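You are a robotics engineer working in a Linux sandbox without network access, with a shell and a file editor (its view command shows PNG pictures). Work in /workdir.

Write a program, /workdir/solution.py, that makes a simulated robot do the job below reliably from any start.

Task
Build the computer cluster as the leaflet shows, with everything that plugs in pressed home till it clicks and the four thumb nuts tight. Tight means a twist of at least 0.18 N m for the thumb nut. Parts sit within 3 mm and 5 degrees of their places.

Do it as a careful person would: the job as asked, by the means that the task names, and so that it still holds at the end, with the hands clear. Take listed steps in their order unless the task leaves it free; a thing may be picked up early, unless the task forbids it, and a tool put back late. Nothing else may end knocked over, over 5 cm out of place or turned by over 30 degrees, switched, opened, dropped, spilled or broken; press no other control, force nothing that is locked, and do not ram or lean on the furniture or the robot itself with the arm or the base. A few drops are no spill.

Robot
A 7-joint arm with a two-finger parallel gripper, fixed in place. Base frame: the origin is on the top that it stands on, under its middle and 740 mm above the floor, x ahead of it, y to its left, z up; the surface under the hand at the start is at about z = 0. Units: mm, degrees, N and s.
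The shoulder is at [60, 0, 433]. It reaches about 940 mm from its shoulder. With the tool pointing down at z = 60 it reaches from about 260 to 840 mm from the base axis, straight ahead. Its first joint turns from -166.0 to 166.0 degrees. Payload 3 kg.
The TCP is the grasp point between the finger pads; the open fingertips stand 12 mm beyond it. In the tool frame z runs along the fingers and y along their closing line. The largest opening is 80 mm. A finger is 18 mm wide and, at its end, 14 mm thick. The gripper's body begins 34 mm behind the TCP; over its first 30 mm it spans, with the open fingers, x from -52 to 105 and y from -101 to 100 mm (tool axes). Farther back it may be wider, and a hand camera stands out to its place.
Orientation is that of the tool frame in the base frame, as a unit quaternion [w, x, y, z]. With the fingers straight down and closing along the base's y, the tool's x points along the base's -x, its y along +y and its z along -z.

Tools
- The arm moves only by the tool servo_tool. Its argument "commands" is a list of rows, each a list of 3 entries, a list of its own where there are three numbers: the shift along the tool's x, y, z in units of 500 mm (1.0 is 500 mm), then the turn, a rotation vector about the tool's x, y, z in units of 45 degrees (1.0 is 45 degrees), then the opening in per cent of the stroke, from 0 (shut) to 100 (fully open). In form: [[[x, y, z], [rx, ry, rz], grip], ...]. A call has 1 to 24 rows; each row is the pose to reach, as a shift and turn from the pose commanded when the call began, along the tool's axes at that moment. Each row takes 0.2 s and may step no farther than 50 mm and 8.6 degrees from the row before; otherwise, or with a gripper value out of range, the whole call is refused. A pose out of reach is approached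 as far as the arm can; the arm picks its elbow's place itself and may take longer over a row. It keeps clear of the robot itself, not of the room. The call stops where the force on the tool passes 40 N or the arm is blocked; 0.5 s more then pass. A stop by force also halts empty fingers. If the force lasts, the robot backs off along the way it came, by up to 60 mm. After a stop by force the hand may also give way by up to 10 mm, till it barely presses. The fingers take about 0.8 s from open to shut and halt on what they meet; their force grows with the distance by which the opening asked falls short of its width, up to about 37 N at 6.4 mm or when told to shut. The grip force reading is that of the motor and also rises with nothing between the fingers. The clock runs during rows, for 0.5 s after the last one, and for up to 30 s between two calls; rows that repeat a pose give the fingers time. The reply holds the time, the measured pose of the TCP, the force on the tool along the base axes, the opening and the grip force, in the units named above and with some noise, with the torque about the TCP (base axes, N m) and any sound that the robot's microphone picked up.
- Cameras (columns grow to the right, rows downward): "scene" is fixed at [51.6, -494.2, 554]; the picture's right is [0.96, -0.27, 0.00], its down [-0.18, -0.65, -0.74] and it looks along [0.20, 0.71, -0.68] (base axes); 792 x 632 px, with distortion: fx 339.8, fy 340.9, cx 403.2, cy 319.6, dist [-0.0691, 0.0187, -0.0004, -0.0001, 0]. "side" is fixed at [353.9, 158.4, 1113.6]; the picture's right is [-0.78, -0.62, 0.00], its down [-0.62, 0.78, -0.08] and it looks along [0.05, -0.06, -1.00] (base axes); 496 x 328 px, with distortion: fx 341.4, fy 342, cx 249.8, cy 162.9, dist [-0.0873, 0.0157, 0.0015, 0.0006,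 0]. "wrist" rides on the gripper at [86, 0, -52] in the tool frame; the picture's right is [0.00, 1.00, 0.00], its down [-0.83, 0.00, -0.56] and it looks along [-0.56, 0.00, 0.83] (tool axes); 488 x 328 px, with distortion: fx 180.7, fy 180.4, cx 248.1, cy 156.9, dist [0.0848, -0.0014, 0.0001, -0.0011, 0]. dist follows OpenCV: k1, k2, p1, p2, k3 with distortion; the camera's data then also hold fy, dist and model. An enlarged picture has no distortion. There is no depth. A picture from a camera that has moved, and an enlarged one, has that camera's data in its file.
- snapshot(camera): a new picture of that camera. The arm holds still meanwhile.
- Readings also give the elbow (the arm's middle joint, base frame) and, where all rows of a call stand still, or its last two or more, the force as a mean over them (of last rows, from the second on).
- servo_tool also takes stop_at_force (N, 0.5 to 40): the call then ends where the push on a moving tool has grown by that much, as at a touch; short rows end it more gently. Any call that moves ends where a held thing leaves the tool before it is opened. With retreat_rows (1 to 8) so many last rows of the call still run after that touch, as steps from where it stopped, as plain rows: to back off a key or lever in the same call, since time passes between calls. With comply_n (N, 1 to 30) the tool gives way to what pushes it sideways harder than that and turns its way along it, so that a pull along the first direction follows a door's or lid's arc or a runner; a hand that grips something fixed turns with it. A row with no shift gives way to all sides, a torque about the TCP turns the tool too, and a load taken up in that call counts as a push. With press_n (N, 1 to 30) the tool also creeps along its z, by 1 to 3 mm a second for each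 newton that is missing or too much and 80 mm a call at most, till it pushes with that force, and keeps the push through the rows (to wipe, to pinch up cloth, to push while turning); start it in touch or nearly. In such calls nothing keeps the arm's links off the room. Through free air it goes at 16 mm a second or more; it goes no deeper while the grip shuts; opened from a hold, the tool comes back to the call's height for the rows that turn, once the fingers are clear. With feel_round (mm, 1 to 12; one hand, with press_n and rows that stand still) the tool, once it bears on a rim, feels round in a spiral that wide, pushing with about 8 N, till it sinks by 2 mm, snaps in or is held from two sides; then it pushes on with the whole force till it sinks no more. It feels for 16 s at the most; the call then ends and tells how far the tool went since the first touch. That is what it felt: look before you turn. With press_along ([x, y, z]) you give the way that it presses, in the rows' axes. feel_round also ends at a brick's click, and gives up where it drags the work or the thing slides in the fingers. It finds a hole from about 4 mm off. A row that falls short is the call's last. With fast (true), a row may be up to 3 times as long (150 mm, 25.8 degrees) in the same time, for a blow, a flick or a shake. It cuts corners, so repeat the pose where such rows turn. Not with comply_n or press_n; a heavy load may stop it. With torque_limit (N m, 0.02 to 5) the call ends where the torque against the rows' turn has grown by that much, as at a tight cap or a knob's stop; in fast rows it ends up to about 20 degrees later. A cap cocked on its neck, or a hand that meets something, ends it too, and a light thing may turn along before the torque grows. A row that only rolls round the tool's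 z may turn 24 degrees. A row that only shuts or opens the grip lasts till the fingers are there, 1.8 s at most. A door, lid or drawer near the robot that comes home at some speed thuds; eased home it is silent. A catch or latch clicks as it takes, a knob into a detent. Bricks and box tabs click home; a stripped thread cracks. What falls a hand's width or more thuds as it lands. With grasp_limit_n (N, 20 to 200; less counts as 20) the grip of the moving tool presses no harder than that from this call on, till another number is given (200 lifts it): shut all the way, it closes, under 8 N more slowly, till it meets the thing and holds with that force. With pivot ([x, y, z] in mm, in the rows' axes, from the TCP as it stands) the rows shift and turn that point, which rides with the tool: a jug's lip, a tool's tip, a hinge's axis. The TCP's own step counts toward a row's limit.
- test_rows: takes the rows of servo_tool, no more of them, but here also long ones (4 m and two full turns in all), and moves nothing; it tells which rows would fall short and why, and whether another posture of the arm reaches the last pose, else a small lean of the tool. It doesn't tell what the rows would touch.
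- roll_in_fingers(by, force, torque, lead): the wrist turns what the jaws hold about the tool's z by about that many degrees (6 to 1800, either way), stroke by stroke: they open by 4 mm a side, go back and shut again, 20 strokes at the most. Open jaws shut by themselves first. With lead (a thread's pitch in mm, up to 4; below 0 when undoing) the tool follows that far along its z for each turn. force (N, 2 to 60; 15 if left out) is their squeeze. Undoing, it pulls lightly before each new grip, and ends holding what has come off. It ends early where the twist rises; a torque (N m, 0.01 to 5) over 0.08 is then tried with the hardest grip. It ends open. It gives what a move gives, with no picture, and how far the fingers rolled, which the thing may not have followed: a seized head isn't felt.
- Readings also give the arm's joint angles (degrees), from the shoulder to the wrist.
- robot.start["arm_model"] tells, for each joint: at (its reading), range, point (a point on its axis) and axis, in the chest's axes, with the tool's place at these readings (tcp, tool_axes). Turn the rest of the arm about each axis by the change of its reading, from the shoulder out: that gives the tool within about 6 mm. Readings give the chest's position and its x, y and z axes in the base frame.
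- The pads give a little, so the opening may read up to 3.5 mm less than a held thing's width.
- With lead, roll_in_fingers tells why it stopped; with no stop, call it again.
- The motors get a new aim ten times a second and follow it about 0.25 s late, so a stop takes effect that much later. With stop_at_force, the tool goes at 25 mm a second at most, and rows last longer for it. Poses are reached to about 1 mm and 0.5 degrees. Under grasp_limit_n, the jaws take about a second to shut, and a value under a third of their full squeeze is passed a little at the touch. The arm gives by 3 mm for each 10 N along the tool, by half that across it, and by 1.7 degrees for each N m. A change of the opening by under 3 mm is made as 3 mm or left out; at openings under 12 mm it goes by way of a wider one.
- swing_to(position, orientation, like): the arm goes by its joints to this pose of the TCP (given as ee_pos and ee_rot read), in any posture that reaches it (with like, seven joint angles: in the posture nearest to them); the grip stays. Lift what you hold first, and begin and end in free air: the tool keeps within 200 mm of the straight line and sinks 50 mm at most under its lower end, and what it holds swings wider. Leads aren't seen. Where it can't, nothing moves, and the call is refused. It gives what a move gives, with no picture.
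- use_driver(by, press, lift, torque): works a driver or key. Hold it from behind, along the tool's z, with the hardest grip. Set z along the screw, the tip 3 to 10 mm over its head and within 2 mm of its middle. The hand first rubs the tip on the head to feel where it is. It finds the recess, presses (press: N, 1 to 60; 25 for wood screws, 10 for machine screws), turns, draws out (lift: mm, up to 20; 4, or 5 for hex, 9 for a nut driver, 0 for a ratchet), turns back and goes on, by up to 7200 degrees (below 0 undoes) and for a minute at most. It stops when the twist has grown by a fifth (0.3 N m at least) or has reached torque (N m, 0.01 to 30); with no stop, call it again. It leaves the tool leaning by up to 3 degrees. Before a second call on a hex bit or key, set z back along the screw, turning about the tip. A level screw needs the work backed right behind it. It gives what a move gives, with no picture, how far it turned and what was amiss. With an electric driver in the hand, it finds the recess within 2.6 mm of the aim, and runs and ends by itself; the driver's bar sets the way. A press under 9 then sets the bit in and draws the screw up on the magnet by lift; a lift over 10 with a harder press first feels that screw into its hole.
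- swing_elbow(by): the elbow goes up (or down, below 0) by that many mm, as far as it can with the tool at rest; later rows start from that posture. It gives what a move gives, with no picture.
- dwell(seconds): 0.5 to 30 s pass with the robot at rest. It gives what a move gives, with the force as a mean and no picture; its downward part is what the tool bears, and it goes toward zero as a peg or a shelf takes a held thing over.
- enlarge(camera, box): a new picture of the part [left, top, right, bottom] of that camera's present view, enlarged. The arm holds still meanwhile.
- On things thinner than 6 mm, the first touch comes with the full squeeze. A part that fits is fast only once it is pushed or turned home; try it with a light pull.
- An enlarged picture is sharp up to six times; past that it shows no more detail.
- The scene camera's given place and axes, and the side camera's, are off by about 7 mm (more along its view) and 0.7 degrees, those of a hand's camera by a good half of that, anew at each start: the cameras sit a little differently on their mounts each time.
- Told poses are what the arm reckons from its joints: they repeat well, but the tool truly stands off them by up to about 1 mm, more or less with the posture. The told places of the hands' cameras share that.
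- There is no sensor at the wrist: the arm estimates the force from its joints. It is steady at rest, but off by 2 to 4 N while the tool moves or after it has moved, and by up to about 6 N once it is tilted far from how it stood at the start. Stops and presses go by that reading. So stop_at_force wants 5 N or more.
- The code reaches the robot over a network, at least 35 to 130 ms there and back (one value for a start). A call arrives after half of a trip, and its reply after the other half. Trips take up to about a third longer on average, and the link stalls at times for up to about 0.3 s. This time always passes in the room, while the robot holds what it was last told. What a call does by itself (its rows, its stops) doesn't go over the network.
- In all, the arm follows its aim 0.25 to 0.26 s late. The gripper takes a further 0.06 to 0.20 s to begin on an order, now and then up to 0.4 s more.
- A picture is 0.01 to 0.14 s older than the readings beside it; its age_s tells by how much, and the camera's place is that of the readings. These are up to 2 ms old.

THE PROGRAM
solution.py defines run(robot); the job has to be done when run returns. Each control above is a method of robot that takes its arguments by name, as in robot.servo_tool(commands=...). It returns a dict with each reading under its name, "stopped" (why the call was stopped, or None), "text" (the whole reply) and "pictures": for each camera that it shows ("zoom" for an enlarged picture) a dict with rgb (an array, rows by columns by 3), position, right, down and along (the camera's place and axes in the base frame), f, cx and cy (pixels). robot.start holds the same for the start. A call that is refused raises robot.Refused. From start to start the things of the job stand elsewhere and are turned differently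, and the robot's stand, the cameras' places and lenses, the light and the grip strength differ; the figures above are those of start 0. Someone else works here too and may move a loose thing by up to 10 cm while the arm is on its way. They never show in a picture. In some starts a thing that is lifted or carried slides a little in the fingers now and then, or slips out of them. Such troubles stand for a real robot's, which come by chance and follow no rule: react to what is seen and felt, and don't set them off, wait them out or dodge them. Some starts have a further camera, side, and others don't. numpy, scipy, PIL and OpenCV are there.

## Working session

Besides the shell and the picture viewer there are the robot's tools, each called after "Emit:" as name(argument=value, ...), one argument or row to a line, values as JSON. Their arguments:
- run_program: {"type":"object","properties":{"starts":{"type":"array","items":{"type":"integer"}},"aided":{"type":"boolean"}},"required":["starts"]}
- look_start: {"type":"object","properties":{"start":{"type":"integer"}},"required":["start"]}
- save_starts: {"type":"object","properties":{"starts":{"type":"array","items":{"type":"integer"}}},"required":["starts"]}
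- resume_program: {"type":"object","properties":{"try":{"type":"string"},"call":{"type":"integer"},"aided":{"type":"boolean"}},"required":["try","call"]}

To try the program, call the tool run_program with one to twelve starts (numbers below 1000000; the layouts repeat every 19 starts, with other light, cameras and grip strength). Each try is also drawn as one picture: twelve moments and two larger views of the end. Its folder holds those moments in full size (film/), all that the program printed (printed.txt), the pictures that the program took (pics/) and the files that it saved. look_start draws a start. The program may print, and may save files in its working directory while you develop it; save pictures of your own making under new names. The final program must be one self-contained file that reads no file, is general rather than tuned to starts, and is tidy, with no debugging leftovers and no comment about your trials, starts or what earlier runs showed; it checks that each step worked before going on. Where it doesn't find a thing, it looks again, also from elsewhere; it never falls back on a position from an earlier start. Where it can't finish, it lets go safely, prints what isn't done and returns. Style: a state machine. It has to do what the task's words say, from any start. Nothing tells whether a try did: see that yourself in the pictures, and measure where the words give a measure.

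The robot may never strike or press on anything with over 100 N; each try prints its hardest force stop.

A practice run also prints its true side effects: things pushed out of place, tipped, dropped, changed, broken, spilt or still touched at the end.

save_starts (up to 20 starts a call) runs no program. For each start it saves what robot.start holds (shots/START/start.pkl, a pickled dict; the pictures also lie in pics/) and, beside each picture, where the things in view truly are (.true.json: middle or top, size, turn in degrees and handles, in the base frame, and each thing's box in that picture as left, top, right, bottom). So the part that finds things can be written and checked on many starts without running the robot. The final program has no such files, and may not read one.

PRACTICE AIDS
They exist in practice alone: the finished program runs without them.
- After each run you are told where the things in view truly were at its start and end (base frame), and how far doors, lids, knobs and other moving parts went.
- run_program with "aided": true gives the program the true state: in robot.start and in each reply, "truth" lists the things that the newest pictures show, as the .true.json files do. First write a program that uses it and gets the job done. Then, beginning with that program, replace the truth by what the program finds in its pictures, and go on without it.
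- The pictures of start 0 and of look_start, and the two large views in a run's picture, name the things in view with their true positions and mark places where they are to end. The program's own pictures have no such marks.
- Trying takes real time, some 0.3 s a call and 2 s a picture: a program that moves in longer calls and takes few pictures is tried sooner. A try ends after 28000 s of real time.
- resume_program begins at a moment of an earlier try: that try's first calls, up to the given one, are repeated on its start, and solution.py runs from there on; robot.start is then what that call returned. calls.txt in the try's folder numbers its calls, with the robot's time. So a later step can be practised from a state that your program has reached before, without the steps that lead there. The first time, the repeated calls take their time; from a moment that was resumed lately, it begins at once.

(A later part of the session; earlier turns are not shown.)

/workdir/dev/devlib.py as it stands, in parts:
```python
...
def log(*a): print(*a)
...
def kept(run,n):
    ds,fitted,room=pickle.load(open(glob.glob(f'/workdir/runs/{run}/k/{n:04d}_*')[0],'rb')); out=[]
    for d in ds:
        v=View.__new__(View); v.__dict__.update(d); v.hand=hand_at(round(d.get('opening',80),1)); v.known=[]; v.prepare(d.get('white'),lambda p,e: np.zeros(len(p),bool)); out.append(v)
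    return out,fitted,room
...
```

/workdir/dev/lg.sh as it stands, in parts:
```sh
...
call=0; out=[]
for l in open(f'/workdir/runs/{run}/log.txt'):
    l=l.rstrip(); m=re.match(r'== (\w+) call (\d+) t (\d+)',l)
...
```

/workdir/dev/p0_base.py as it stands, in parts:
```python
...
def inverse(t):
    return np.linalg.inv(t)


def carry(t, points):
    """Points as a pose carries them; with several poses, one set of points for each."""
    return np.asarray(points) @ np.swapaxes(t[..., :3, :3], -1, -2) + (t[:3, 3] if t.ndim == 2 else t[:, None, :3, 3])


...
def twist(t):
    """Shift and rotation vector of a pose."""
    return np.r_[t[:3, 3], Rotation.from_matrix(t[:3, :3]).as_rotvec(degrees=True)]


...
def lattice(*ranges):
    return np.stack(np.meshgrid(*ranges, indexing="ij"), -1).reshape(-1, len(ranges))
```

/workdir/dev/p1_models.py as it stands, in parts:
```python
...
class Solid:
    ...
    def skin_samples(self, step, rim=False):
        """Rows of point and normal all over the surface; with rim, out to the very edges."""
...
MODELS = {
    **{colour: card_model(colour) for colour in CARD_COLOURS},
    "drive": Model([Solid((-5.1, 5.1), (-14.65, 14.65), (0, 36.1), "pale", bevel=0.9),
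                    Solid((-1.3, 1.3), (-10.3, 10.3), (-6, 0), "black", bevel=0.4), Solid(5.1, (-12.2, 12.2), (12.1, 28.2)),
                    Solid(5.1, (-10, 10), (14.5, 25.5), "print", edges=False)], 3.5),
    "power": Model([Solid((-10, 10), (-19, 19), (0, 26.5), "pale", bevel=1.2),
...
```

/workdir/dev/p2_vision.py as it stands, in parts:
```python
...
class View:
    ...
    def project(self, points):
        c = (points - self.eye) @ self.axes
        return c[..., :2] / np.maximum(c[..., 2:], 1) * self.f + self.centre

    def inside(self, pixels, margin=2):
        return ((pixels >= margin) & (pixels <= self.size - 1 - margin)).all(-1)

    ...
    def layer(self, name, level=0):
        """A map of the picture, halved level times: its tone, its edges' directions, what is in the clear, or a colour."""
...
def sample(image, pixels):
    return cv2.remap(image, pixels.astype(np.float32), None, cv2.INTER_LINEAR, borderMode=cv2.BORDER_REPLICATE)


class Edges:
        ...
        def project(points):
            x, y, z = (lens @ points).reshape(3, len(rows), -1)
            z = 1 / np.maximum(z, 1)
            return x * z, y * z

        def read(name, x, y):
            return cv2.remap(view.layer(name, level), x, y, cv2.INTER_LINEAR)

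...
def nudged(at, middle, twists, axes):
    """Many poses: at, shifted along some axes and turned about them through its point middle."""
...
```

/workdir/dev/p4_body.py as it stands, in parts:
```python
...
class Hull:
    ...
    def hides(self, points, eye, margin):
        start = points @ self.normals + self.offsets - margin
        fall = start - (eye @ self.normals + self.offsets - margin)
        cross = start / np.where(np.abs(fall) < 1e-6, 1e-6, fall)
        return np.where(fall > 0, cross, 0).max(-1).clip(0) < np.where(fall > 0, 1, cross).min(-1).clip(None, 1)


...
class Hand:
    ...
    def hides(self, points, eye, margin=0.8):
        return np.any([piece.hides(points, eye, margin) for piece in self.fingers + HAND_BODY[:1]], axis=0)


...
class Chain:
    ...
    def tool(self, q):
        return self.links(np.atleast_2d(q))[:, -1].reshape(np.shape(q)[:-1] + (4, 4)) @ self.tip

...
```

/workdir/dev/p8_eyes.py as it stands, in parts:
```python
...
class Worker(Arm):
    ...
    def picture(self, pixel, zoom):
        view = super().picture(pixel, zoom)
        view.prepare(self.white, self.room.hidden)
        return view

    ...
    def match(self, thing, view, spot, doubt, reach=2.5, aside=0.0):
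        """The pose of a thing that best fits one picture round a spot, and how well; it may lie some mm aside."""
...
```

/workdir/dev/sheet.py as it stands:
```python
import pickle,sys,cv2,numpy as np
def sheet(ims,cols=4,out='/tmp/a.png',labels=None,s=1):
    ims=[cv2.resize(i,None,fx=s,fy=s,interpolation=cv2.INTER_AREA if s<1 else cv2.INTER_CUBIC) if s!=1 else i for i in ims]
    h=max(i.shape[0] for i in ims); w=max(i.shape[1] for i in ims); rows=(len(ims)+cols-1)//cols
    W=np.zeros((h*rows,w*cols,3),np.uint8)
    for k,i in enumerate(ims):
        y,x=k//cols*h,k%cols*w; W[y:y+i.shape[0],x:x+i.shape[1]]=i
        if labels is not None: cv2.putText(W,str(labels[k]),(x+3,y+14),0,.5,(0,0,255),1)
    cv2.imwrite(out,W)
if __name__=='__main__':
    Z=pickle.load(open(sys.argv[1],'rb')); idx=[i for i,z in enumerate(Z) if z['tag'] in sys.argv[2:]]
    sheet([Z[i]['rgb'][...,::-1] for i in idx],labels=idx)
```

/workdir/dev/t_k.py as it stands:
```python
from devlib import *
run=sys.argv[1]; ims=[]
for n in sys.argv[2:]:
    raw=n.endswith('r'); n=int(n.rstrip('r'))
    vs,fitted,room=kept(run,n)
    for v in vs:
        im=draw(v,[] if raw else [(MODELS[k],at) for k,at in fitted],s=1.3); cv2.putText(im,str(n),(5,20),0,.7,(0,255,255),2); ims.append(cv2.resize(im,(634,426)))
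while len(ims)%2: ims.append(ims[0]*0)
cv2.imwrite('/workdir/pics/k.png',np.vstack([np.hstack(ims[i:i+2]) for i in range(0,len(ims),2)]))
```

View /workdir/pics/k.png

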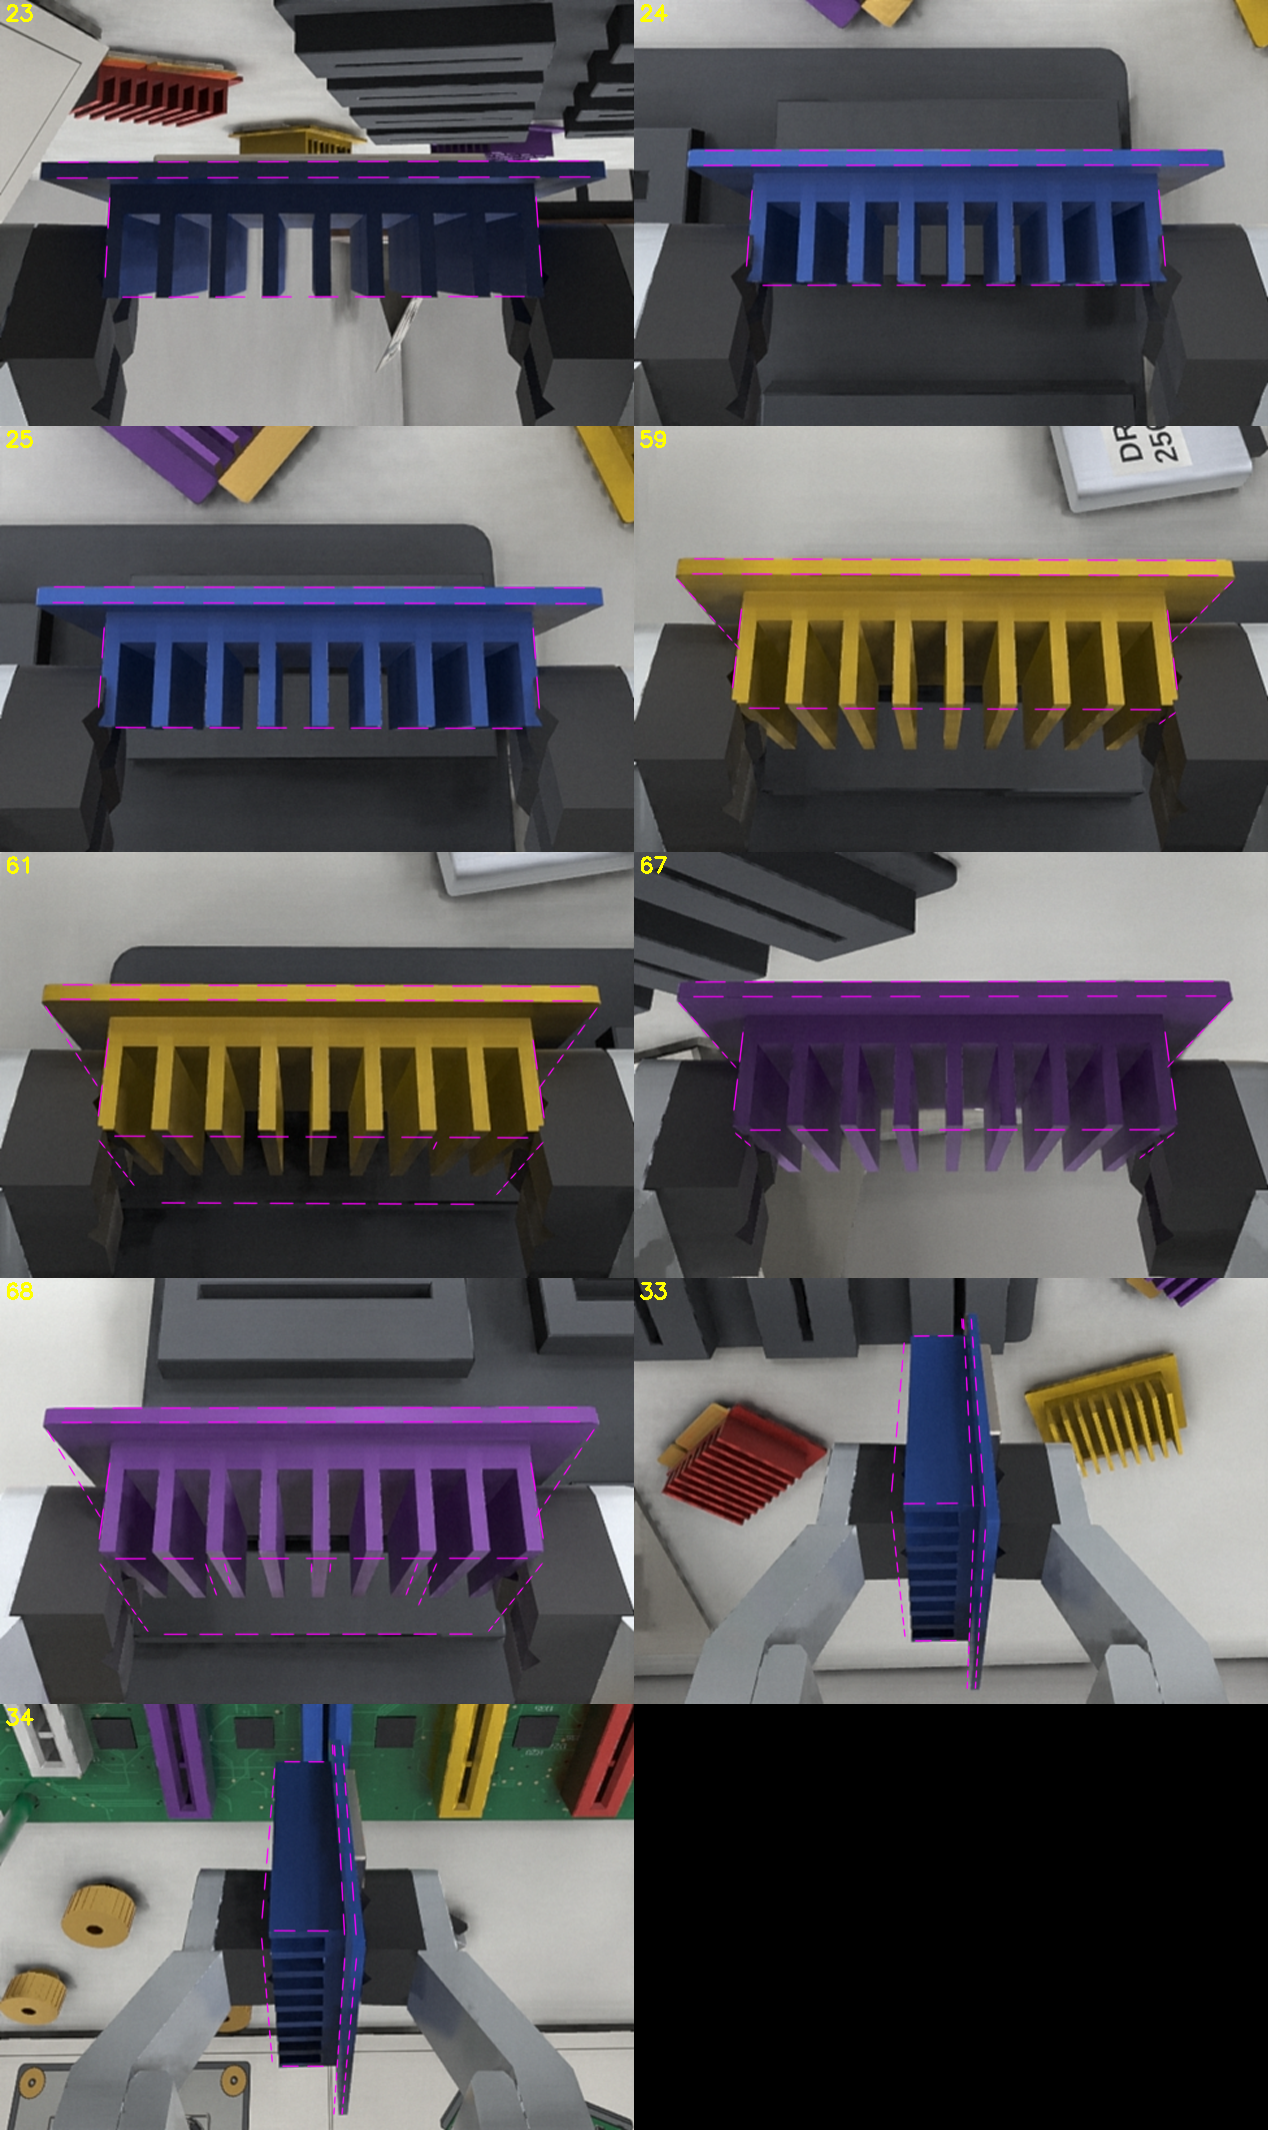

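```bash
cd /workdir/dev; cat p2_vision.py; sed -n '1,119p' p1_models.py
```

```text
# ----------------------------------------------------------------------------- pictures

# hue, saturation and brightness against the table's, each from and to
COLOURS = {
    "red": ((-14, 11), (0.35, 9), (0.08, 9)), "orange": ((14, 31), (0.33, 9), (0.35, 9)),
    "brass": ((32, 66), (0.26, 0.72), (0.3, 9)), "yellow": ((42, 62), (0.48, 9), (0.1, 9)),
    "green": ((130, 172), (0.2, 9), (0.12, 9)), "blue": ((210, 238), (0.36, 9), (0.1, 9)),
    "purple": ((256, 297), (0.28, 9), (0.1, 9)), "black": (None, (-1, 9), (-1, 0.3)),
    "dark": (None, (-1, 0.36), (-1, 0.56)), "steel": ((190, 260), (0.04, 0.3), (0.4, 1.2)),
    "pale": (None, (-1, 0.22), (0.45, 9)),
}
LOOKS_LIKE = {"yellow": ("brass",), "brass": ("yellow", "orange"), "grille": ("black", "print"), "dark": ("black",),
              "black": ("print",)}


def within(value, bounds, soft):
    return np.clip(np.minimum(value - bounds[0], bounds[1] - value) / soft + 0.5, 0, 1)


class View:
    """An enlarged picture of the wrist camera, with the hand as it stood."""

    def __init__(self, picture, mount, tool, opening):
        self.rgb, self.f = picture["rgb"], picture["f"]
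        self.centre = np.array([picture["cx"], picture["cy"]]) - 0.5
        self.size = np.array(self.rgb.shape[1::-1])
        axes = np.array([picture[k] for k in ("right", "down", "along")]).T
        self.told = pose(picture["position"], Rotation.from_matrix(axes).as_matrix())
        self.tool, self.opening, self.hand = tool, opening, hand_at(round(opening, 1))
        self.aim(mount)
        self.white, self.known, self.hidden, self.maps = None, [], None, {}

    def aim(self, mount):
        """Takes account of how the camera truly sits on its mount."""
        self.camera = self.told @ mount
        self.eye, self.axes = self.camera[:3, 3], self.camera[:3, :3]

    def prepare(self, white, hidden):
        """Sets the table's colour, and the test for which places the room's fixtures hide."""
        self.white, self.hidden, self.maps = white, hidden, {}

    def discount(self, known):
        """Sets the things whose colours are not to count for any other."""
        self.known, self.maps = known, {key: found for key, found in self.maps.items() if key[0] in ("edges", "clear") and key[1]}

    def project(self, points):
        c = (points - self.eye) @ self.axes
        return c[..., :2] / np.maximum(c[..., 2:], 1) * self.f + self.centre

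    def inside(self, pixels, margin=2):
        return ((pixels >= margin) & (pixels <= self.size - 1 - margin)).all(-1)

    def shows(self, point, radius):
        return self.inside(self.project(point), -radius * self.scale(point))

    def ground(self, pixels, z):
        """Where the rays through these pixels meet the level z."""
        ray = np.insert((pixels - self.centre) / self.f, 2, 1, axis=-1) @ self.axes.T
        return self.eye + ray * ((z - self.eye[2]) / np.minimum(ray[..., 2:], -1e-3))

    def scale(self, point):
        """Pixels to the mm at a point."""
        return self.f / max((point - self.eye) @ self.axes[:, 2], 20)

    def outline(self, shapes, grow):
        """A mask of convex shapes, each given by its corners."""
        mask = np.zeros(self.rgb.shape[:2], np.uint8)
        for corners in shapes:
            if ((corners - self.eye) @ self.axes[:, 2]).min() > 10:
                cv2.fillConvexPoly(mask, cv2.convexHull(self.project(corners).round().astype(np.int32)), 1)
        return cv2.dilate(mask, np.ones((2 * int(grow) + 1,) * 2, np.uint8))

    def layer(self, name, level=0):
        """A map of the picture, halved level times: its tone, its edges' directions, what is in the clear, or a colour."""
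        if (name, level) not in self.maps:
            if name == "tone":
                found = cv2.GaussianBlur(np.log(self.reduced(level) + 40), (0, 0), 0.7 if level == 0 else 0.3)
            elif name == "edges":
                found = self.edge_layer(level) * self.layer("clear", level)[..., None]
            elif name == "due":
                found = 0.5 + 0.5 * self.layer("clear", level)
            elif level > 1:
                found = cv2.pyrDown(self.layer(name, level - 1))
            elif name == "clear":
                found = self.clear_layer(level)
            else:
                found = self.colour_layer(name, level) * self.layer("clear", level)
            self.maps[name, level] = found
        return self.maps[name, level]

    def reduced(self, level):
        rgb = self.rgb
        for _ in range(level):
            rgb = cv2.pyrDown(rgb)
        return np.float32(rgb)

    def clear_layer(self, level):
        rows, columns = (spread(0, end, 10) for end in self.size[::-1])
        hidden = self.hidden(self.ground(lattice(rows, columns)[:, ::-1], 10), self.eye).reshape(len(rows), -1)
        hidden = cv2.resize(np.float32(cv2.dilate(np.uint8(hidden), None)), tuple(self.size))
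        fingers = [carry(self.tool, finger.corners) for finger in self.hand.fingers]
        return ((1 - hidden) * (1 - self.outline(fingers, 2 + self.scale(self.tool[:3, 3]))))[::level + 1, ::level + 1].copy()

    def edge_layer(self, level):
        tone = self.layer("tone", level)
        del self.maps["tone", level]
        x, y = (cv2.Sobel(tone, -1, *order, scale=1 / 8) for order in ((1, 0), (0, 1)))
        even, odd = (cv2.transform(product, np.ones((1, 3))) for product in (x * x - y * y, 2 * x * y))
        strength = cv2.magnitude(even, odd) + (0.025 * 1.3 ** level) ** 2
        return cv2.GaussianBlur(cv2.merge([even / strength, odd / strength]), (0, 0), 0.8)

    def colour_layer(self, name, level):
        if name == "grille":
            return np.maximum(self.layer("black", level), self.layer("print", level))
        scale = self.scale(self.ground(self.size / 2, 10))
        shapes = [carry(thing.at, solid.corners) for thing in self.known if self.shows(thing.middle, thing.model.radius)
                  for solid in thing.model.solids
                  if solid.colour == name or name in LOOKS_LIKE.get(solid.colour, ()) and solid.half[2] > 1.5]
        free = 1 - self.outline(shapes, 1 + scale)[::level + 1, ::level + 1] if shapes else 1
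        rgb = self.reduced(0 if name == "print" else level)
        balanced = cv2.transform(rgb, np.c_[np.diag(1 / self.white), 2 / self.white])
        hue, saturation, brightness = cv2.split(cv2.cvtColor(balanced, cv2.COLOR_RGB2HSV))
        if name == "print":
            paper = cv2.morphologyEx(brightness, cv2.MORPH_CLOSE, np.ones((2 * int(scale + 1) + 1,) * 2, np.uint8))
            ink = within(1 - brightness / paper, (0.14, 9), 0.1) * (paper > 0.5) * (saturation < 0.25)
            ink = cv2.GaussianBlur(cv2.pyrDown(ink) if level else ink, (0, 0), 2 * scale / (level + 1))
            return within(ink, (0.17, 9), 0.2) * free
        hues, saturations, brightnesses = COLOURS[name]
        found = within(saturation, saturations, 0.4 * saturations[0] if hues else 0.1) * within(brightness, brightnesses, 0.1)
        return found * free * (within(hue - 360 * np.float32(hue > 330), hues, 5) if hues else 1)


def table_colour(views):
    pixels = np.vstack([view.rgb[::8, ::8].reshape(-1, 3) for view in views]).astype(float)
    brightness = pixels.sum(1)
    lo, hi = np.percentile(brightness, [55, 85])
    return np.median(pixels[(brightness >= lo) & (brightness <= hi)], axis=0)


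def sample(image, pixels):
    return cv2.remap(image, pixels.astype(np.float32), None, cv2.INTER_LINEAR, borderMode=cv2.BORDER_REPLICATE)


class Edges:
    """A model's edges in one view, each with the steps in tone that cross its normal."""

    def __init__(self, model, at, view, reach, covers):
        points, tangents, seen, lifted = model.edges_from(carry(inverse(at), view.eye))
        points, lifted = carry(at, points), carry(at, lifted)
        seen &= view.inside(view.project(points), 3)
        for cover, place in [(view.hand, view.tool), *((other.model, other.at) for other in covers)]:
            back = inverse(place)
            seen[seen] = ~cover.hides(carry(back, lifted[seen]), carry(back, view.eye))
        self.view, self.index, self.count = view, np.flatnonzero(seen), int(seen.sum())
        self.local = carry(inverse(at), points[seen])
        if not self.count:
            return
        self.pixels = view.project(points[seen])
        along = unit(view.project(points[seen] + tangents[seen] @ at[:3, :3].T) - self.pixels)
        self.normals = along[:, ::-1] * [-1, 1]
        span = int(np.ceil(reach)) + 2
        line = self.pixels[:, None] + np.arange(-span, span + 1)[:, None] * self.normals[:, None]
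        profile = sum(sample(view.layer("tone"), line + s * along[:, None]) for s in (-2, 0, 2)) / 3
        step = np.linalg.norm(profile[:, 2:] - profile[:, :-2], axis=2) / 2
        before, here, after = step[:, :-2], step[:, 1:-1], step[:, 2:]
        bend = np.minimum(before - 2 * here + after, -1e-6)
        self.offsets = np.arange(2 - span, span - 1) + np.clip((before - after) / (2 * bend), -0.5, 0.5)
        self.strength = np.where((here >= before) & (here > after), here ** 2 / (here ** 2 + 0.02 ** 2), 0)
        self.strength *= (here / step.max(1, keepdims=True).clip(1e-6)) ** 0.3

    def misses(self, at, width):
        """For each point the way to the likeliest step (pixels), and how much that step counts."""
        now = ((self.view.project(carry(at, self.local)) - self.pixels) * self.normals).sum(1)
        way = self.offsets - now[:, None]
        worth = self.strength * np.exp(-0.5 * (way / width) ** 2)
        best = np.arange(self.count), worth.argmax(1)
        return way[best], worth[best]

    def slopes(self, at, frame):
        """How the points move along their normals with a small twist in the given frame."""
        view, points = self.view, carry(at, self.local)
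        c = (points - view.eye) @ view.axes
        push = np.c_[self.normals, -(self.normals * c[:, :2]).sum(1) / c[:, 2]] * (view.f / c[:, 2:])
        push = push @ view.axes.T @ frame[:3, :3]
        return np.c_[push, np.cross(carry(inverse(frame), points), push) * np.radians(1)]


FREE = (30, 30, 30, 30, 30, 30)
LEVEL = (30, 30, 0.02, 0.01, 0.01, 30)


def fit(model, at, views, doubt=FREE, reach=3.0, covers=(), frame=None):
    """Moves a model till its edges lie on the pictures' edges.

    doubt holds how far the pose may be off along and about the axes of frame (the model's own if not given),
    reach how many mm the edges are looked for; covers are things that may hide some. Gives the pose and the share of the edges that were met.
    """
    hinge = shift(*model.middle) if frame is None else inverse(at) @ frame
    start, stiffness, support = at @ hinge, 1 / np.square(doubt), 0.0
    for part in (1.0, 0.45, 0.2):
        widths = [max(reach * part * view.scale(at[:3, 3]), 1.6) / 2 for view in views]
        found = [(Edges(model, at, view, 2.5 * width, covers), width) for view, width in zip(views, widths)]
        found = [(edges, width) for edges, width in found if edges.count > 3]
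        if not found:
            return at, 0.0
        for _ in range(4):
            normal, pull = np.diag(stiffness), -stiffness * twist(inverse(start) @ at @ hinge)
            for edges, width in found:
                way, worth = edges.misses(at, width)
                slopes = edges.slopes(at, at @ hinge)
                weighted = slopes.T * (worth / width ** 2 * min(1, 40 / edges.count))
                normal, pull = normal + weighted @ slopes, pull + weighted @ way
            at = at @ hinge @ untwist(np.linalg.solve(normal, pull)) @ inverse(hinge)
        support = np.concatenate([edges.misses(at, 1.0)[1] for edges, _ in found]).mean()
    return at, float(support)


def likeness(model, poses, views, grain, samples=60):
    """How well the model, in each of many like poses, explains the pictures; grain is the mm that don't matter.

    With fewer than ten samples only the colours count.
    """
    outline, due = np.zeros((2, len(poses)))
    met, weights = np.zeros((2, len(model.colours), len(poses)))
    middles = carry(poses, [model.middle])[:, 0]
    for view in views:
        rows = np.flatnonzero(view.inside(view.project(middles), -model.radius * view.scale(view.ground(view.size / 2, 10))))
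        if not len(rows):
            continue
        middle = middles[rows].mean(0)
        level = int(np.clip(np.round(np.log2(grain * view.scale(middle) / 1.6)), 0, 5))
        sight = unit(view.eye - middle) @ poses[rows[0], :3, :3]
        rims, ends, patches = model.look_from(tuple(np.round(sight * 4)), samples)
        lens = np.array([[view.f, 0, view.centre[0]], [0, view.f, view.centre[1]], [0, 0, 2 ** level]]) @ inverse(view.camera)[:3]
        lens = np.float32(lens @ poses[rows]).transpose(1, 0, 2).reshape(-1, 4)

        def project(points):
            x, y, z = (lens @ points).reshape(3, len(rows), -1)
            z = 1 / np.maximum(z, 1)
            return x * z, y * z

        def read(name, x, y):
            return cv2.remap(view.layer(name, level), x, y, cv2.INTER_LINEAR)

        x, y = project(rims)
        share = read("due", x, y).mean(1)
        due[rows] += share
        for name, points, weight in patches:
            met[model.colours.index(name), rows] += weight * read(name, *project(points)).mean(1)
            weights[model.colours.index(name), rows] += weight * share
        if samples >= 10:
            found = read("edges", x, y)
            x, y = np.subtract(project(ends), (x, y))
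            outline[rows] += ((found[..., 0] * (y * y - x * x) - found[..., 1] * (2 * x * y)) / (x * x + y * y + 1e-6)).mean(1)
    shares = np.clip(met / (weights + 1e-3), 0, 1)
    colour = np.exp((weights * np.log(shares + 0.05)).sum(0) / (weights.sum(0) + 1e-3)) - 0.05
    colour = colour.clip(0) * np.minimum(weights.sum(0) / 0.9, 1)
    return np.sqrt(colour * outline.clip(0) / np.maximum(due, 0.9)) if samples >= 10 else colour


def polish(model, at, views, scatter, grain, cost=lambda poses: 0, axes=AXES):
    """Improves a pose by rounds of random trials; scatter holds the mm and degrees of the first, in the given axes."""
    random, scatter = np.random.default_rng(0), np.array(scatter, float)
    for _ in range(6):
        trials = random.normal(size=(160, 6)) * scatter * np.minimum(np.arange(160), 1)[:, None]
        poses = nudged(at, model.middle, trials, axes)
        scores = likeness(model, poses, views, grain) - cost(poses)
        best = trials[np.argsort(-scores)[:14]]
        at = nudged(at, model.middle, best[:6].mean(0, keepdims=True), axes)[0]
        scatter, grain = 0.35 * scatter + 0.65 * best.std(0), grain * 0.85
    return at


def nudged(at, middle, twists, axes):
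    """Many poses: at, shifted along some axes and turned about them through its point middle."""
    poses = np.tile(at, (len(twists), 1, 1))
    poses[:, :3, :3] = Rotation.from_rotvec(twists[:, 3:] @ axes.T, degrees=True).as_matrix() @ at[:3, :3]
    poses[:, :3, 3] = carry(at, middle) + twists[:, :3] @ axes.T - poses[:, :3, :3] @ middle
    return poses


# ----------------------------------------------------------------------------- models

class Solid:
    """A box, or an upright cylinder within that box. One without thickness is a mark on a face."""

    def __init__(self, x, y, z, colour=None, round=False, hard=True, edges=True, corner=1.0, bevel=0.0):
        lo, hi = np.array([r if np.ndim(r) else (r, r) for r in (x, y, z)], float).T
        self.lo, self.hi, self.middle, self.half = lo, hi, (lo + hi) / 2, (hi - lo) / 2
        self.mark = self.half.min() == 0
        self.colour, self.round, self.corner, self.edges, self.bevel = colour, round, corner + bevel, edges, bevel
        self.hard, self.corners = hard and not self.mark, lattice(*zip(lo, hi))

    def edge_samples(self, step):
        """Rows of point, tangent, the normals of both faces, a cylinder's radius for its outline, and the bevel."""
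        rows = []
        if self.round:
            radius = self.half[0]
            for a in spread(0, 2 * np.pi, min(step / radius, 0.6)):
                out = np.array([np.cos(a), np.sin(a), 0])
                for end in ([1] if self.mark else [-1, 1]):
                    point = self.middle + radius * out + end * self.half[2] * EZ
                    rows.append(np.r_[point, np.cross(EZ, out), end * EZ, EZ if self.mark else out, 0, self.bevel])
            if not self.mark:
                for z, side in lattice(spread(self.lo[2] + 1, self.hi[2] - 1, step), [-radius, radius]):
                    rows.append(np.r_[self.middle[:2], z, EZ, 0 * EZ, 0 * EZ, side, 0])
            return rows
        for k in range(3):
            if self.half[k] < self.corner + 0.7:
                continue
            i, j = (k + 1) % 3, (k + 2) % 3
            for a, b in itertools.product(*([-1, 1] if self.half[n] else [1] for n in (i, j))):
                normals = (a * AXES[i], b * AXES[j])
                if self.mark:
                    normals = (AXES[np.argmin(self.half)],) * 2
                for s in spread(self.corner - self.half[k], self.half[k] - self.corner, step):
                    point = self.middle + a * self.half[i] * AXES[i] + b * self.half[j] * AXES[j] + s * AXES[k]
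                    rows.append(np.r_[point, AXES[k], normals[0], normals[1], 0, self.bevel])
        return rows

    def skin_samples(self, step, rim=False):
        """Rows of point and normal all over the surface; with rim, out to the very edges."""
        def ticks(k, step=step):
            if rim:
                return np.linspace(self.lo[k], self.hi[k], int(np.ceil(2 * self.half[k] / step)) + 1)
            return spread(self.lo[k], self.hi[k], min(step, max(self.half[k], 2.5)))

        faces = []
        for k, side in itertools.product(range(3), (-1, 1)):
            if (self.mark and (self.half[k] or side < 0)) or (self.round and k < 2):
                continue
            points = lattice(*([self.middle[k] + side * self.half[k]] if n == k else ticks(n) for n in range(3)))
            if self.round:
                points = points[np.linalg.norm((points - self.middle)[:, :2], axis=1) < self.half[0]]
            faces.append(np.c_[points, np.tile(side * AXES[k], (len(points), 1))])
        if self.round and not self.mark:
            a, z = lattice(spread(0, 2 * np.pi, min(step / self.half[0], 0.8)), ticks(2)).T
            out = np.c_[np.cos(a), np.sin(a), 0 * a]
            faces.append(np.c_[self.middle[:2] + self.half[0] * out[:, :2], z, out])
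        return np.vstack(faces)


def about(middle, size):
    return middle - size / 2, middle + size / 2


def cylinder(x, y, diameter, z, colour=None, **more):
    return Solid(about(x, diameter), about(y, diameter), z, colour, round=True, **more)


def slotted(x, y, block, slot, z, colour, inside=None):
    """A socket or a tray's holder: a block with the mouth of a slot on its top."""
    return [Solid(about(x, block[0]), about(y, block[1]), z, colour),
            Solid(about(x, slot[0]), about(y, slot[1]), z[1], inside)]


class Model:
    """The shape and the colours of one kind of thing."""

    def __init__(self, solids, step):
        self.solids, self.step = solids, step
        hard = [s for s in solids if s.hard]
        self.middles, self.halves = np.array([s.middle for s in hard]), np.array([s.half for s in hard])
        self.rounds = np.array([s.round for s in hard])
        self.lo, self.hi = (self.middles - self.halves).min(0), (self.middles + self.halves).max(0)
        self.middle, self.radius = (self.lo + self.hi) / 2, np.linalg.norm(self.hi - self.lo) / 2
        self.corners = lattice(*zip(self.lo, self.hi))
        self.colours = sorted({s.colour for s in solids if s.colour})

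    def distance(self, points):
        """Signed distance of points, given in the model's frame, from its surface."""
        d = np.abs(points[..., None, :] - self.middles)
        d[..., self.rounds, :2] = np.linalg.norm(d[..., self.rounds, :2], axis=-1, keepdims=True) * [1, 0]
        d -= self.halves
        return (np.linalg.norm(np.maximum(d, 0), axis=-1) + np.minimum(d.max(-1), 0)).min(-1)

    def hides(self, points, eye):
        """Which points lie behind the model as seen from eye; all in the model's frame."""
        ray = eye - points
        slope = 1 / np.where(np.abs(ray) < 1e-6, 1e-6, ray)[:, None]
        start = points[:, None] - self.middles
        a, b = (-self.halves - start) * slope, (self.halves - start) * slope
        near, far = np.minimum(a, b).max(-1), np.maximum(a, b).min(-1)
        if self.rounds.any():
            s, r = start[:, self.rounds, :2], ray[:, None, :2]
            rr = (r * r).sum(-1) + 1e-9
            mid = -(s * r).sum(-1) / rr
            room = mid ** 2 - ((s * s).sum(-1) - self.halves[self.rounds, 0] ** 2) / rr
            half = np.sqrt(np.abs(room)) * np.sign(room)
            near[:, self.rounds] = np.maximum(near[:, self.rounds], mid - half)
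            far[:, self.rounds] = np.minimum(far[:, self.rounds], mid + half)
        return ((np.maximum(near, 0) < far) & (near < 1)).any(1)

    @cached_property
    def edges(self):
        rows = np.array([row for s in self.solids if s.edges for row in s.edge_samples(self.step)])
        return rows[(rows[:, 12] != 0) | (self.distance(rows[:, :3] + 0.1 * (rows[:, 6:9] + rows[:, 9:12])) > 0)]

    def edges_from(self, eye):
        """Points and tangents of the edges, which of them an eye sees, and the points lifted off the surface."""
```

```bash
cd /workdir/dev; python3 - <<'E'
s=open('p2_vision.py').read()
s=s.rstrip('\n')+'''


class Imprint:
    """How a thing in the hand looks: points on it, and the edges that a picture shows at them."""

    def __init__(self, model, at, view, covers=()):
        points = np.vstack([solid.skin_samples(model.step / 7, rim=True) for solid in model.solids if solid.hard])
        points = points[view.inside(view.project(carry(at, points[:, :3])), 4)]
        points = np.random.default_rng(0).permutation(points)[:20000]
        points, lifted = points[:, :3], carry(at, points[:, :3] + 0.1 * points[:, 3:])
        for cover, place in [(model, at), (view.hand, view.tool), *((other.model, other.at) for other in covers)]:
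            seen = ~cover.hides(carry(inverse(place), lifted), carry(inverse(place), view.eye))
            points, lifted = points[seen], lifted[seen]
        self.marks = {}
        for level in (1, 3):
            edges = sample(view.layer("edges", level), view.project(carry(at, points))[None] / 2 ** level)[0]
            strong = np.flatnonzero(np.linalg.norm(edges, axis=1) > 0.3)[:900 // level]
            self.marks[level] = points[strong], edges[strong] / ((edges[strong] ** 2).sum() + 1)

    def likeness(self, poses, view, level):
        points, edges = self.marks[level]
        return (sample(view.layer("edges", level), view.project(carry(poses, points)) / 2 ** level) * edges).sum((1, 2))

    def find(self, at, view):
        """The pose to which the thing has slid between the pads, and how much better that explains the picture."""
        def tried(at, reach, angles, level):
            ticks = np.linspace(-1, 1, 2 * level + 7 * (level > 1) + 5)
            twists = lattice(reach * ticks, [0], reach * ticks, [0], angles * ticks, [0])
            poses = nudged(at, carry(inverse(at), view.tool[:3, 3]), twists, view.tool[:3, :3])
            scores = self.likeness(poses, view, level)
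            return poses[scores.argmax()], scores.max()

        if not all(len(points) for points, _ in self.marks.values()):
            return at, 0.0
        found = []
        for start in (at, tried(at, 10, 20, 3)[0]):
            for reach in (1.5, 0.6, 0.2):
                start, score = tried(start, reach, 2 * reach, 1)
            found.append((start, score))
        best, score = max(found, key=lambda pair: pair[1])
        self.last = score
        return best, score - tried(at, 0.15, 0.15, 1)[1]


'''
open('p2_vision.py','w').write(s)
E
cat > t_imp.py <<'E'
from devlib import *
import re
for run in sys.argv[1:]:
    seqs=[]
    for l in open(f'/workdir/runs/{run}/log.txt'):
        if l.startswith('PICK'): seqs.append([l.split()[1]+' '+l.split()[3]])
        m=re.match(r'\[(\d+)\] load',l)
        if m: seqs[-1].append((int(m[1]),'SLID' in l))
    for name,*seq in seqs:
        if len(seq)<2: continue
        (v,),((k,at),),_=kept(run,seq[0][0]); M=MODELS[k]; t0=time.time(); imp=Imprint(M,at,v); g=inverse(v.tool)@at; out=f'{run[9:]} {name} [{seq[0][0]}] n{len(imp.marks[1][0])}'; show=False
        for n,sl in seq[1:5]:
            (v,),_,_=kept(run,n); a=v.tool@g; b,gain=imp.find(a,v); d=twist(inverse(v.tool)@b@inverse(a)@v.tool)
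            out+=f' | {n}{"S"*sl} {imp.last:.2f}+{gain:.2f} {d[[0,2,4]].round(1)}'; show|=gain>.08 or imp.last<.45
            STAT=globals().setdefault('ST',[]); STAT.append((imp.last,gain))
        if show: print(out,flush=True)
ST=np.array(ST); print(len(ST),np.percentile(ST,[5,25,50,75,95],axis=0).T,time.time()-t0)
E
(timeout 500 python3 t_imp.py 021_start9 021_start1 021_start4 > /tmp/a.txt 2>&1 &); timeout 500 python3 t_imp.py 021_start12 021_start11 > /tmp/b.txt 2>&1; sleep 15; cat /tmp/a.txt /tmp/b.txt | cut -c1-200
```

```text
9 blue w44 [23] n900 | 24S 0.83+0.39 [-1.4  4.   0.7] | 25 0.86+0.35 [0.8 2.  0.9] | 27 0.84+0.37 [0.7 2.3 0.9] | 29 0.82+0.31 [0.7 2.1 0.7]
9 red w44 [43] n900 | 44 0.89+0.19 [ 1.   0.6 -0.7] | 46 0.88+0.09 [ 0.9  0.4 -0.5] | 48 0.79+0.11 [ 1.1  0.3 -0.6]
9 yellow w44 [58] n900 | 59 0.71+0.05 [-0.1 -0.6  0.1] | 61S 0.76+0.22 [-0.  -1.2  0.1]
9 purple w44 [67] n900 | 68S 0.70+0.13 [-0.8 -0.5  0. ]
9 drive w29 [84] n900 | 85 1.09+0.37 [-7.1  7.3  6. ] | 87 1.09+0.30 [-1.4 -0.1  4.1] | 89 1.11+0.31 [-4.5  4.5  5. ]
9 drive w29 [105] n900 | 106 1.01+0.18 [ 9.9 10.2 19.2] | 108 1.01+0.16 [-0.5  2.5 11.6] | 110S 1.08+0.51 [-2.6  3.5 11.7]
9 drive w10 [113] n900 | 114 0.59+0.00 [-0.4  0.4 -0.3] | 116 0.64+0.20 [ -8.6   6.9 -15.4]
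9 drive w10 [132] n900 | 133 0.57+0.18 [  0.5   1.2 -24.6] | 135 0.69+0.04 [-2.3  1.5 -1.9]
9 fuse w18 [197] n900 | 198 0.79+0.19 [ 0.5  0.2 -0. ]
1 blue w44 [13] n900 | 14 0.82+0.18 [-0.8 -0.8 -4.6]
1 yellow w44 [34] n900 | 35 0.66+0.16 [-0.4  0.3  3.7] | 37 0.70+0.17 [-0.3  0.2  3.7] | 39S 0.65+0.12 [-0.4  0.4  3.5]
1 purple w44 [50] n900 | 51 0.77+0.07 [-1.2  0.1  0.3] | 53 0.75+0.08 [-0.7 -0.3  0.3] | 55S 0.79+0.15 [-1.2 -0.5  0.6]
1 red w44 [60] n900 | 61 0.68+0.09 [-2.3  1.7 -2.1]
1 red w44 [64] n900 | 65S 0.68+0.28 [0.6 2.3 1.4] | 66 0.68+0.26 [0.8 2.3 1.4] | 68 0.62+0.23 [1.6 1.7 1.9] | 70 0.66+0.18 [-1.9  6.6 -7.7]
4 board w13 [21] n900 | 22 0.84+0.07 [ 1.4  0.  -0.3] | 24 0.85+0.02 [ 0.7  0.  -0.1] | 26S 0.71+0.05 [ 0.2  2.3 -2.1] | 27 0.72+0.09 [ 0.5  2.7 -2. ]
4 board w13 [48] n900 | 49 0.66+0.40 [12.4  1.6  2.3] | 51S 0.66+0.39 [12.4  1.   2.4] | 52 0.67+0.37 [12.   1.6  2.3] | 54 0.67+0.40 [12.2  1.6  2.3]
4 yellow w36 [86] n900 | 87S 0.92+0.12 [-9.9  6.  12.2] | 88S 0.93+0.17 [-10.8   6.   10.5] | 89 0.93+0.15 [ 1.7  1.9 -3.9]
4 drive w29 [98] n900 | 99 0.56+0.26 [-3.6  1.8 -1.5]
4 nut w25 [141] n704 | 142 0.86+0.33 [ 1.3 -0.3 -0.1]
4 drive w29 [189] n900 | 190 0.92+0.53 [1.  0.5 0.1]
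4 fuse w18 [194] n900 | 195 0.92+0.14 [ 0.2  0.6 -0.8]
102 [[0.63 0.71 0.84 0.92 1.  ]
 [0.   0.   0.04 0.18 0.39]] 0.5709986686706543
12 red w16 [21] n900 | 22 0.83+0.25 [-9.5 11.2 11. ] | 24 0.79+0.18 [-12.3   6.5  -7.5]
12 purple w44 [32] n900 | 33 0.65+0.01 [0.4 0.2 1.4] | 35 0.67+0.15 [0.7 0.4 0.6] | 37 0.67+0.06 [ 1.1 -0.1  1. ]
12 purple w16 [40] n900 | 41 0.66+0.04 [-3.8 12.2 20.4] | 43 0.64+0.09 [-12.7   8.1 -23.5]
12 yellow w44 [62] n900 | 63 0.67+0.21 [0.3 0.9 0.4] | 65 0.62+0.11 [-0.4  1.2  0. ] | 67 0.71+0.11 [-0.   0.8  0.1]
12 drive w29 [77] n900 | 78S 1.15+0.58 [-6.   4.4 11.5] | 79 1.14+0.63 [-8.2  6.7 11. ] | 81 1.13+0.61 [-6.4  4.6 11.5] | 83S 1.14+0.49 [-9.3  7.8 10.9]
12 drive w29 [112] n900 | 113 0.96+0.39 [-1.   3.2 10.9] | 115 0.96+0.42 [-2.   3.8 10.8] | 117 0.96+0.41 [-1.1  3.3 10.8] | 118 0.94+0.39 [-0.9  3.1 10.9]
12 drive w29 [129] n900 | 130 0.91+0.02 [-1.1  0.4  1.4] | 132 0.79+0.13 [-1.8  0.2  2.3] | 134 0.72+0.03 [-1.2  0.7  0.9]
12 drive w10 [153] n900 | 154 0.26+-0.00 [ 0.1  0.  -0. ] | 156 0.29+-0.00 [0.1 0.  0. ] | 158 0.16+0.12 [  4.7 -11.3  -8.1] | 159S 0.05+0.28 [ 8.3 13.   8.3]
12 drive w29 [171] n900 | 172 0.81+0.46 [-6.1  6.4  5.5]
12 drive w10 [183] n900 | 184 0.68+0.08 [-1.  -1.5 -8.1] | 186 0.67+0.05 [-2.3  1.7 -1. ]
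12 drive w29 [190] n900 | 191 1.04+0.36 [-3.5  6.   9.7] | 193 1.07+0.34 [-3.3  5.8  9.7] | 195 1.05+0.32 [-3.5  5.8  9.7]
12 drive w10 [198] n900 | 199 0.34+0.00 [-0.2 -0.1  0.6] | 201 0.41+0.04 [-0.4 -0.5  1.9]
12 nut w25 [222] n775 | 223 0.54+0.11 [-3.6  1.7 -1.6]
12 power w38 [264] n900 | 265 0.85+0.22 [-1.5  0.3 -0.3]
12 fuse w19 [270] n900 | 271S 0.83+0.12 [-5.   3.4 -3.2] | 272 0.79+0.15 [ 3.4 -3.4  3. ]
11 yellow w36 [39] n900 | 40 1.04+0.09 [-0.8 -0.1  0.3]
11 purple w44 [59] n900 | 60 0.62+0.06 [0.2 0.4 1. ] | 62 0.60+0.07 [0.3 0.4 1.3] | 64 0.58+0.15 [ 2.1 -0.5  3.7]
11 blue w44 [74] n900 | 75 0.47+0.10 [ 2.3 -1.3  0.8] | 77 0.55+0.13 [ 2.3 -1.   3.1] | 79 0.64+0.03 [ 2.2 -1.8  1.5]
11 blue w16 [82] n900 | 83 0.91+0.04 [-0.4  0.3  3.4] | 85 0.91+0.04 [-0.4  0.6  2.9] | 86 0.69+0.09 [-4.   4.3  3.4] | 88 0.70+0.11 [-3.9  4.3  3.9]
11 yellow w56 [103] n900 | 104 1.09+0.05 [-0.2  1.5  3.9] | 106 1.07+0.12 [-0.2  1.7  3.9] | 108 1.07+0.11 [-0.4  1.6  4.1] | 109 1.07+0.14 [-0.1  1.5  4.1]
11 blue w56 [162] n900 | 163 0.97+0.14 [-8.6 10.3  8.5] | 165 0.97+0.28 [-8.3 10.2  8.2] | 167 0.98+0.25 [-9.2 10.7  8.5]
11 drive w29 [183] n900 | 184 1.14+0.39 [-8.6 10.5 13.9] | 186 1.15+0.39 [-7.5  8.9 14.5] | 188 1.16+0.37 [-7.   8.4 14.5]
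11 drive w29 [198] n900 | 199 0.89+0.35 [-5.3  9.9 12.8] | 201 0.93+0.39 [-2.5  7.2 13.9] | 203S 0.94+0.41 [-2.   7.2 13.9]
11 drive w29 [217] n900 | 218S 1.26+0.45 [-6.5  8.6  8. ] | 219 1.24+0.40 [-2.9  6.2  8.1] | 221S 1.25+0.43 [-2.4  5.7  8.4] | 222 1.26+0.44 [-5.7  8.7  7.8]
11 drive w29 [234] n900 | 235 0.68+0.38 [-4.1  4.6 -2.4]
11 drive w29 [238] n900 | 239 1.21+0.41 [-2.3  6.3  8.8] | 241 1.23+0.45 [-1.6  5.3 10.2] | 243 1.25+0.33 [-2.6  5.9  9.9]
11 fuse w18 [298] n900 | 299S 0.74+0.28 [ 1.   0.  -0.1] | 300 0.78+0.05 [ 0.1  0.5 -0.5]
11 nut w25 [328] n314 | 329S 0.71+0.17 [ 0.1 -1.1  2.3] | 330 0.71+0.01 [ 0.4 -0.3  1.5]
147 [[0.47 0.67 0.79 0.93 1.15]
 [0.   0.01 0.04 0.15 0.43]] 0.6323754787445068
```

```bash
cd /workdir/dev; python3 t_k.py 021_start12 77 78 112 113 153 154 158 159
```

```text
(no output)
```

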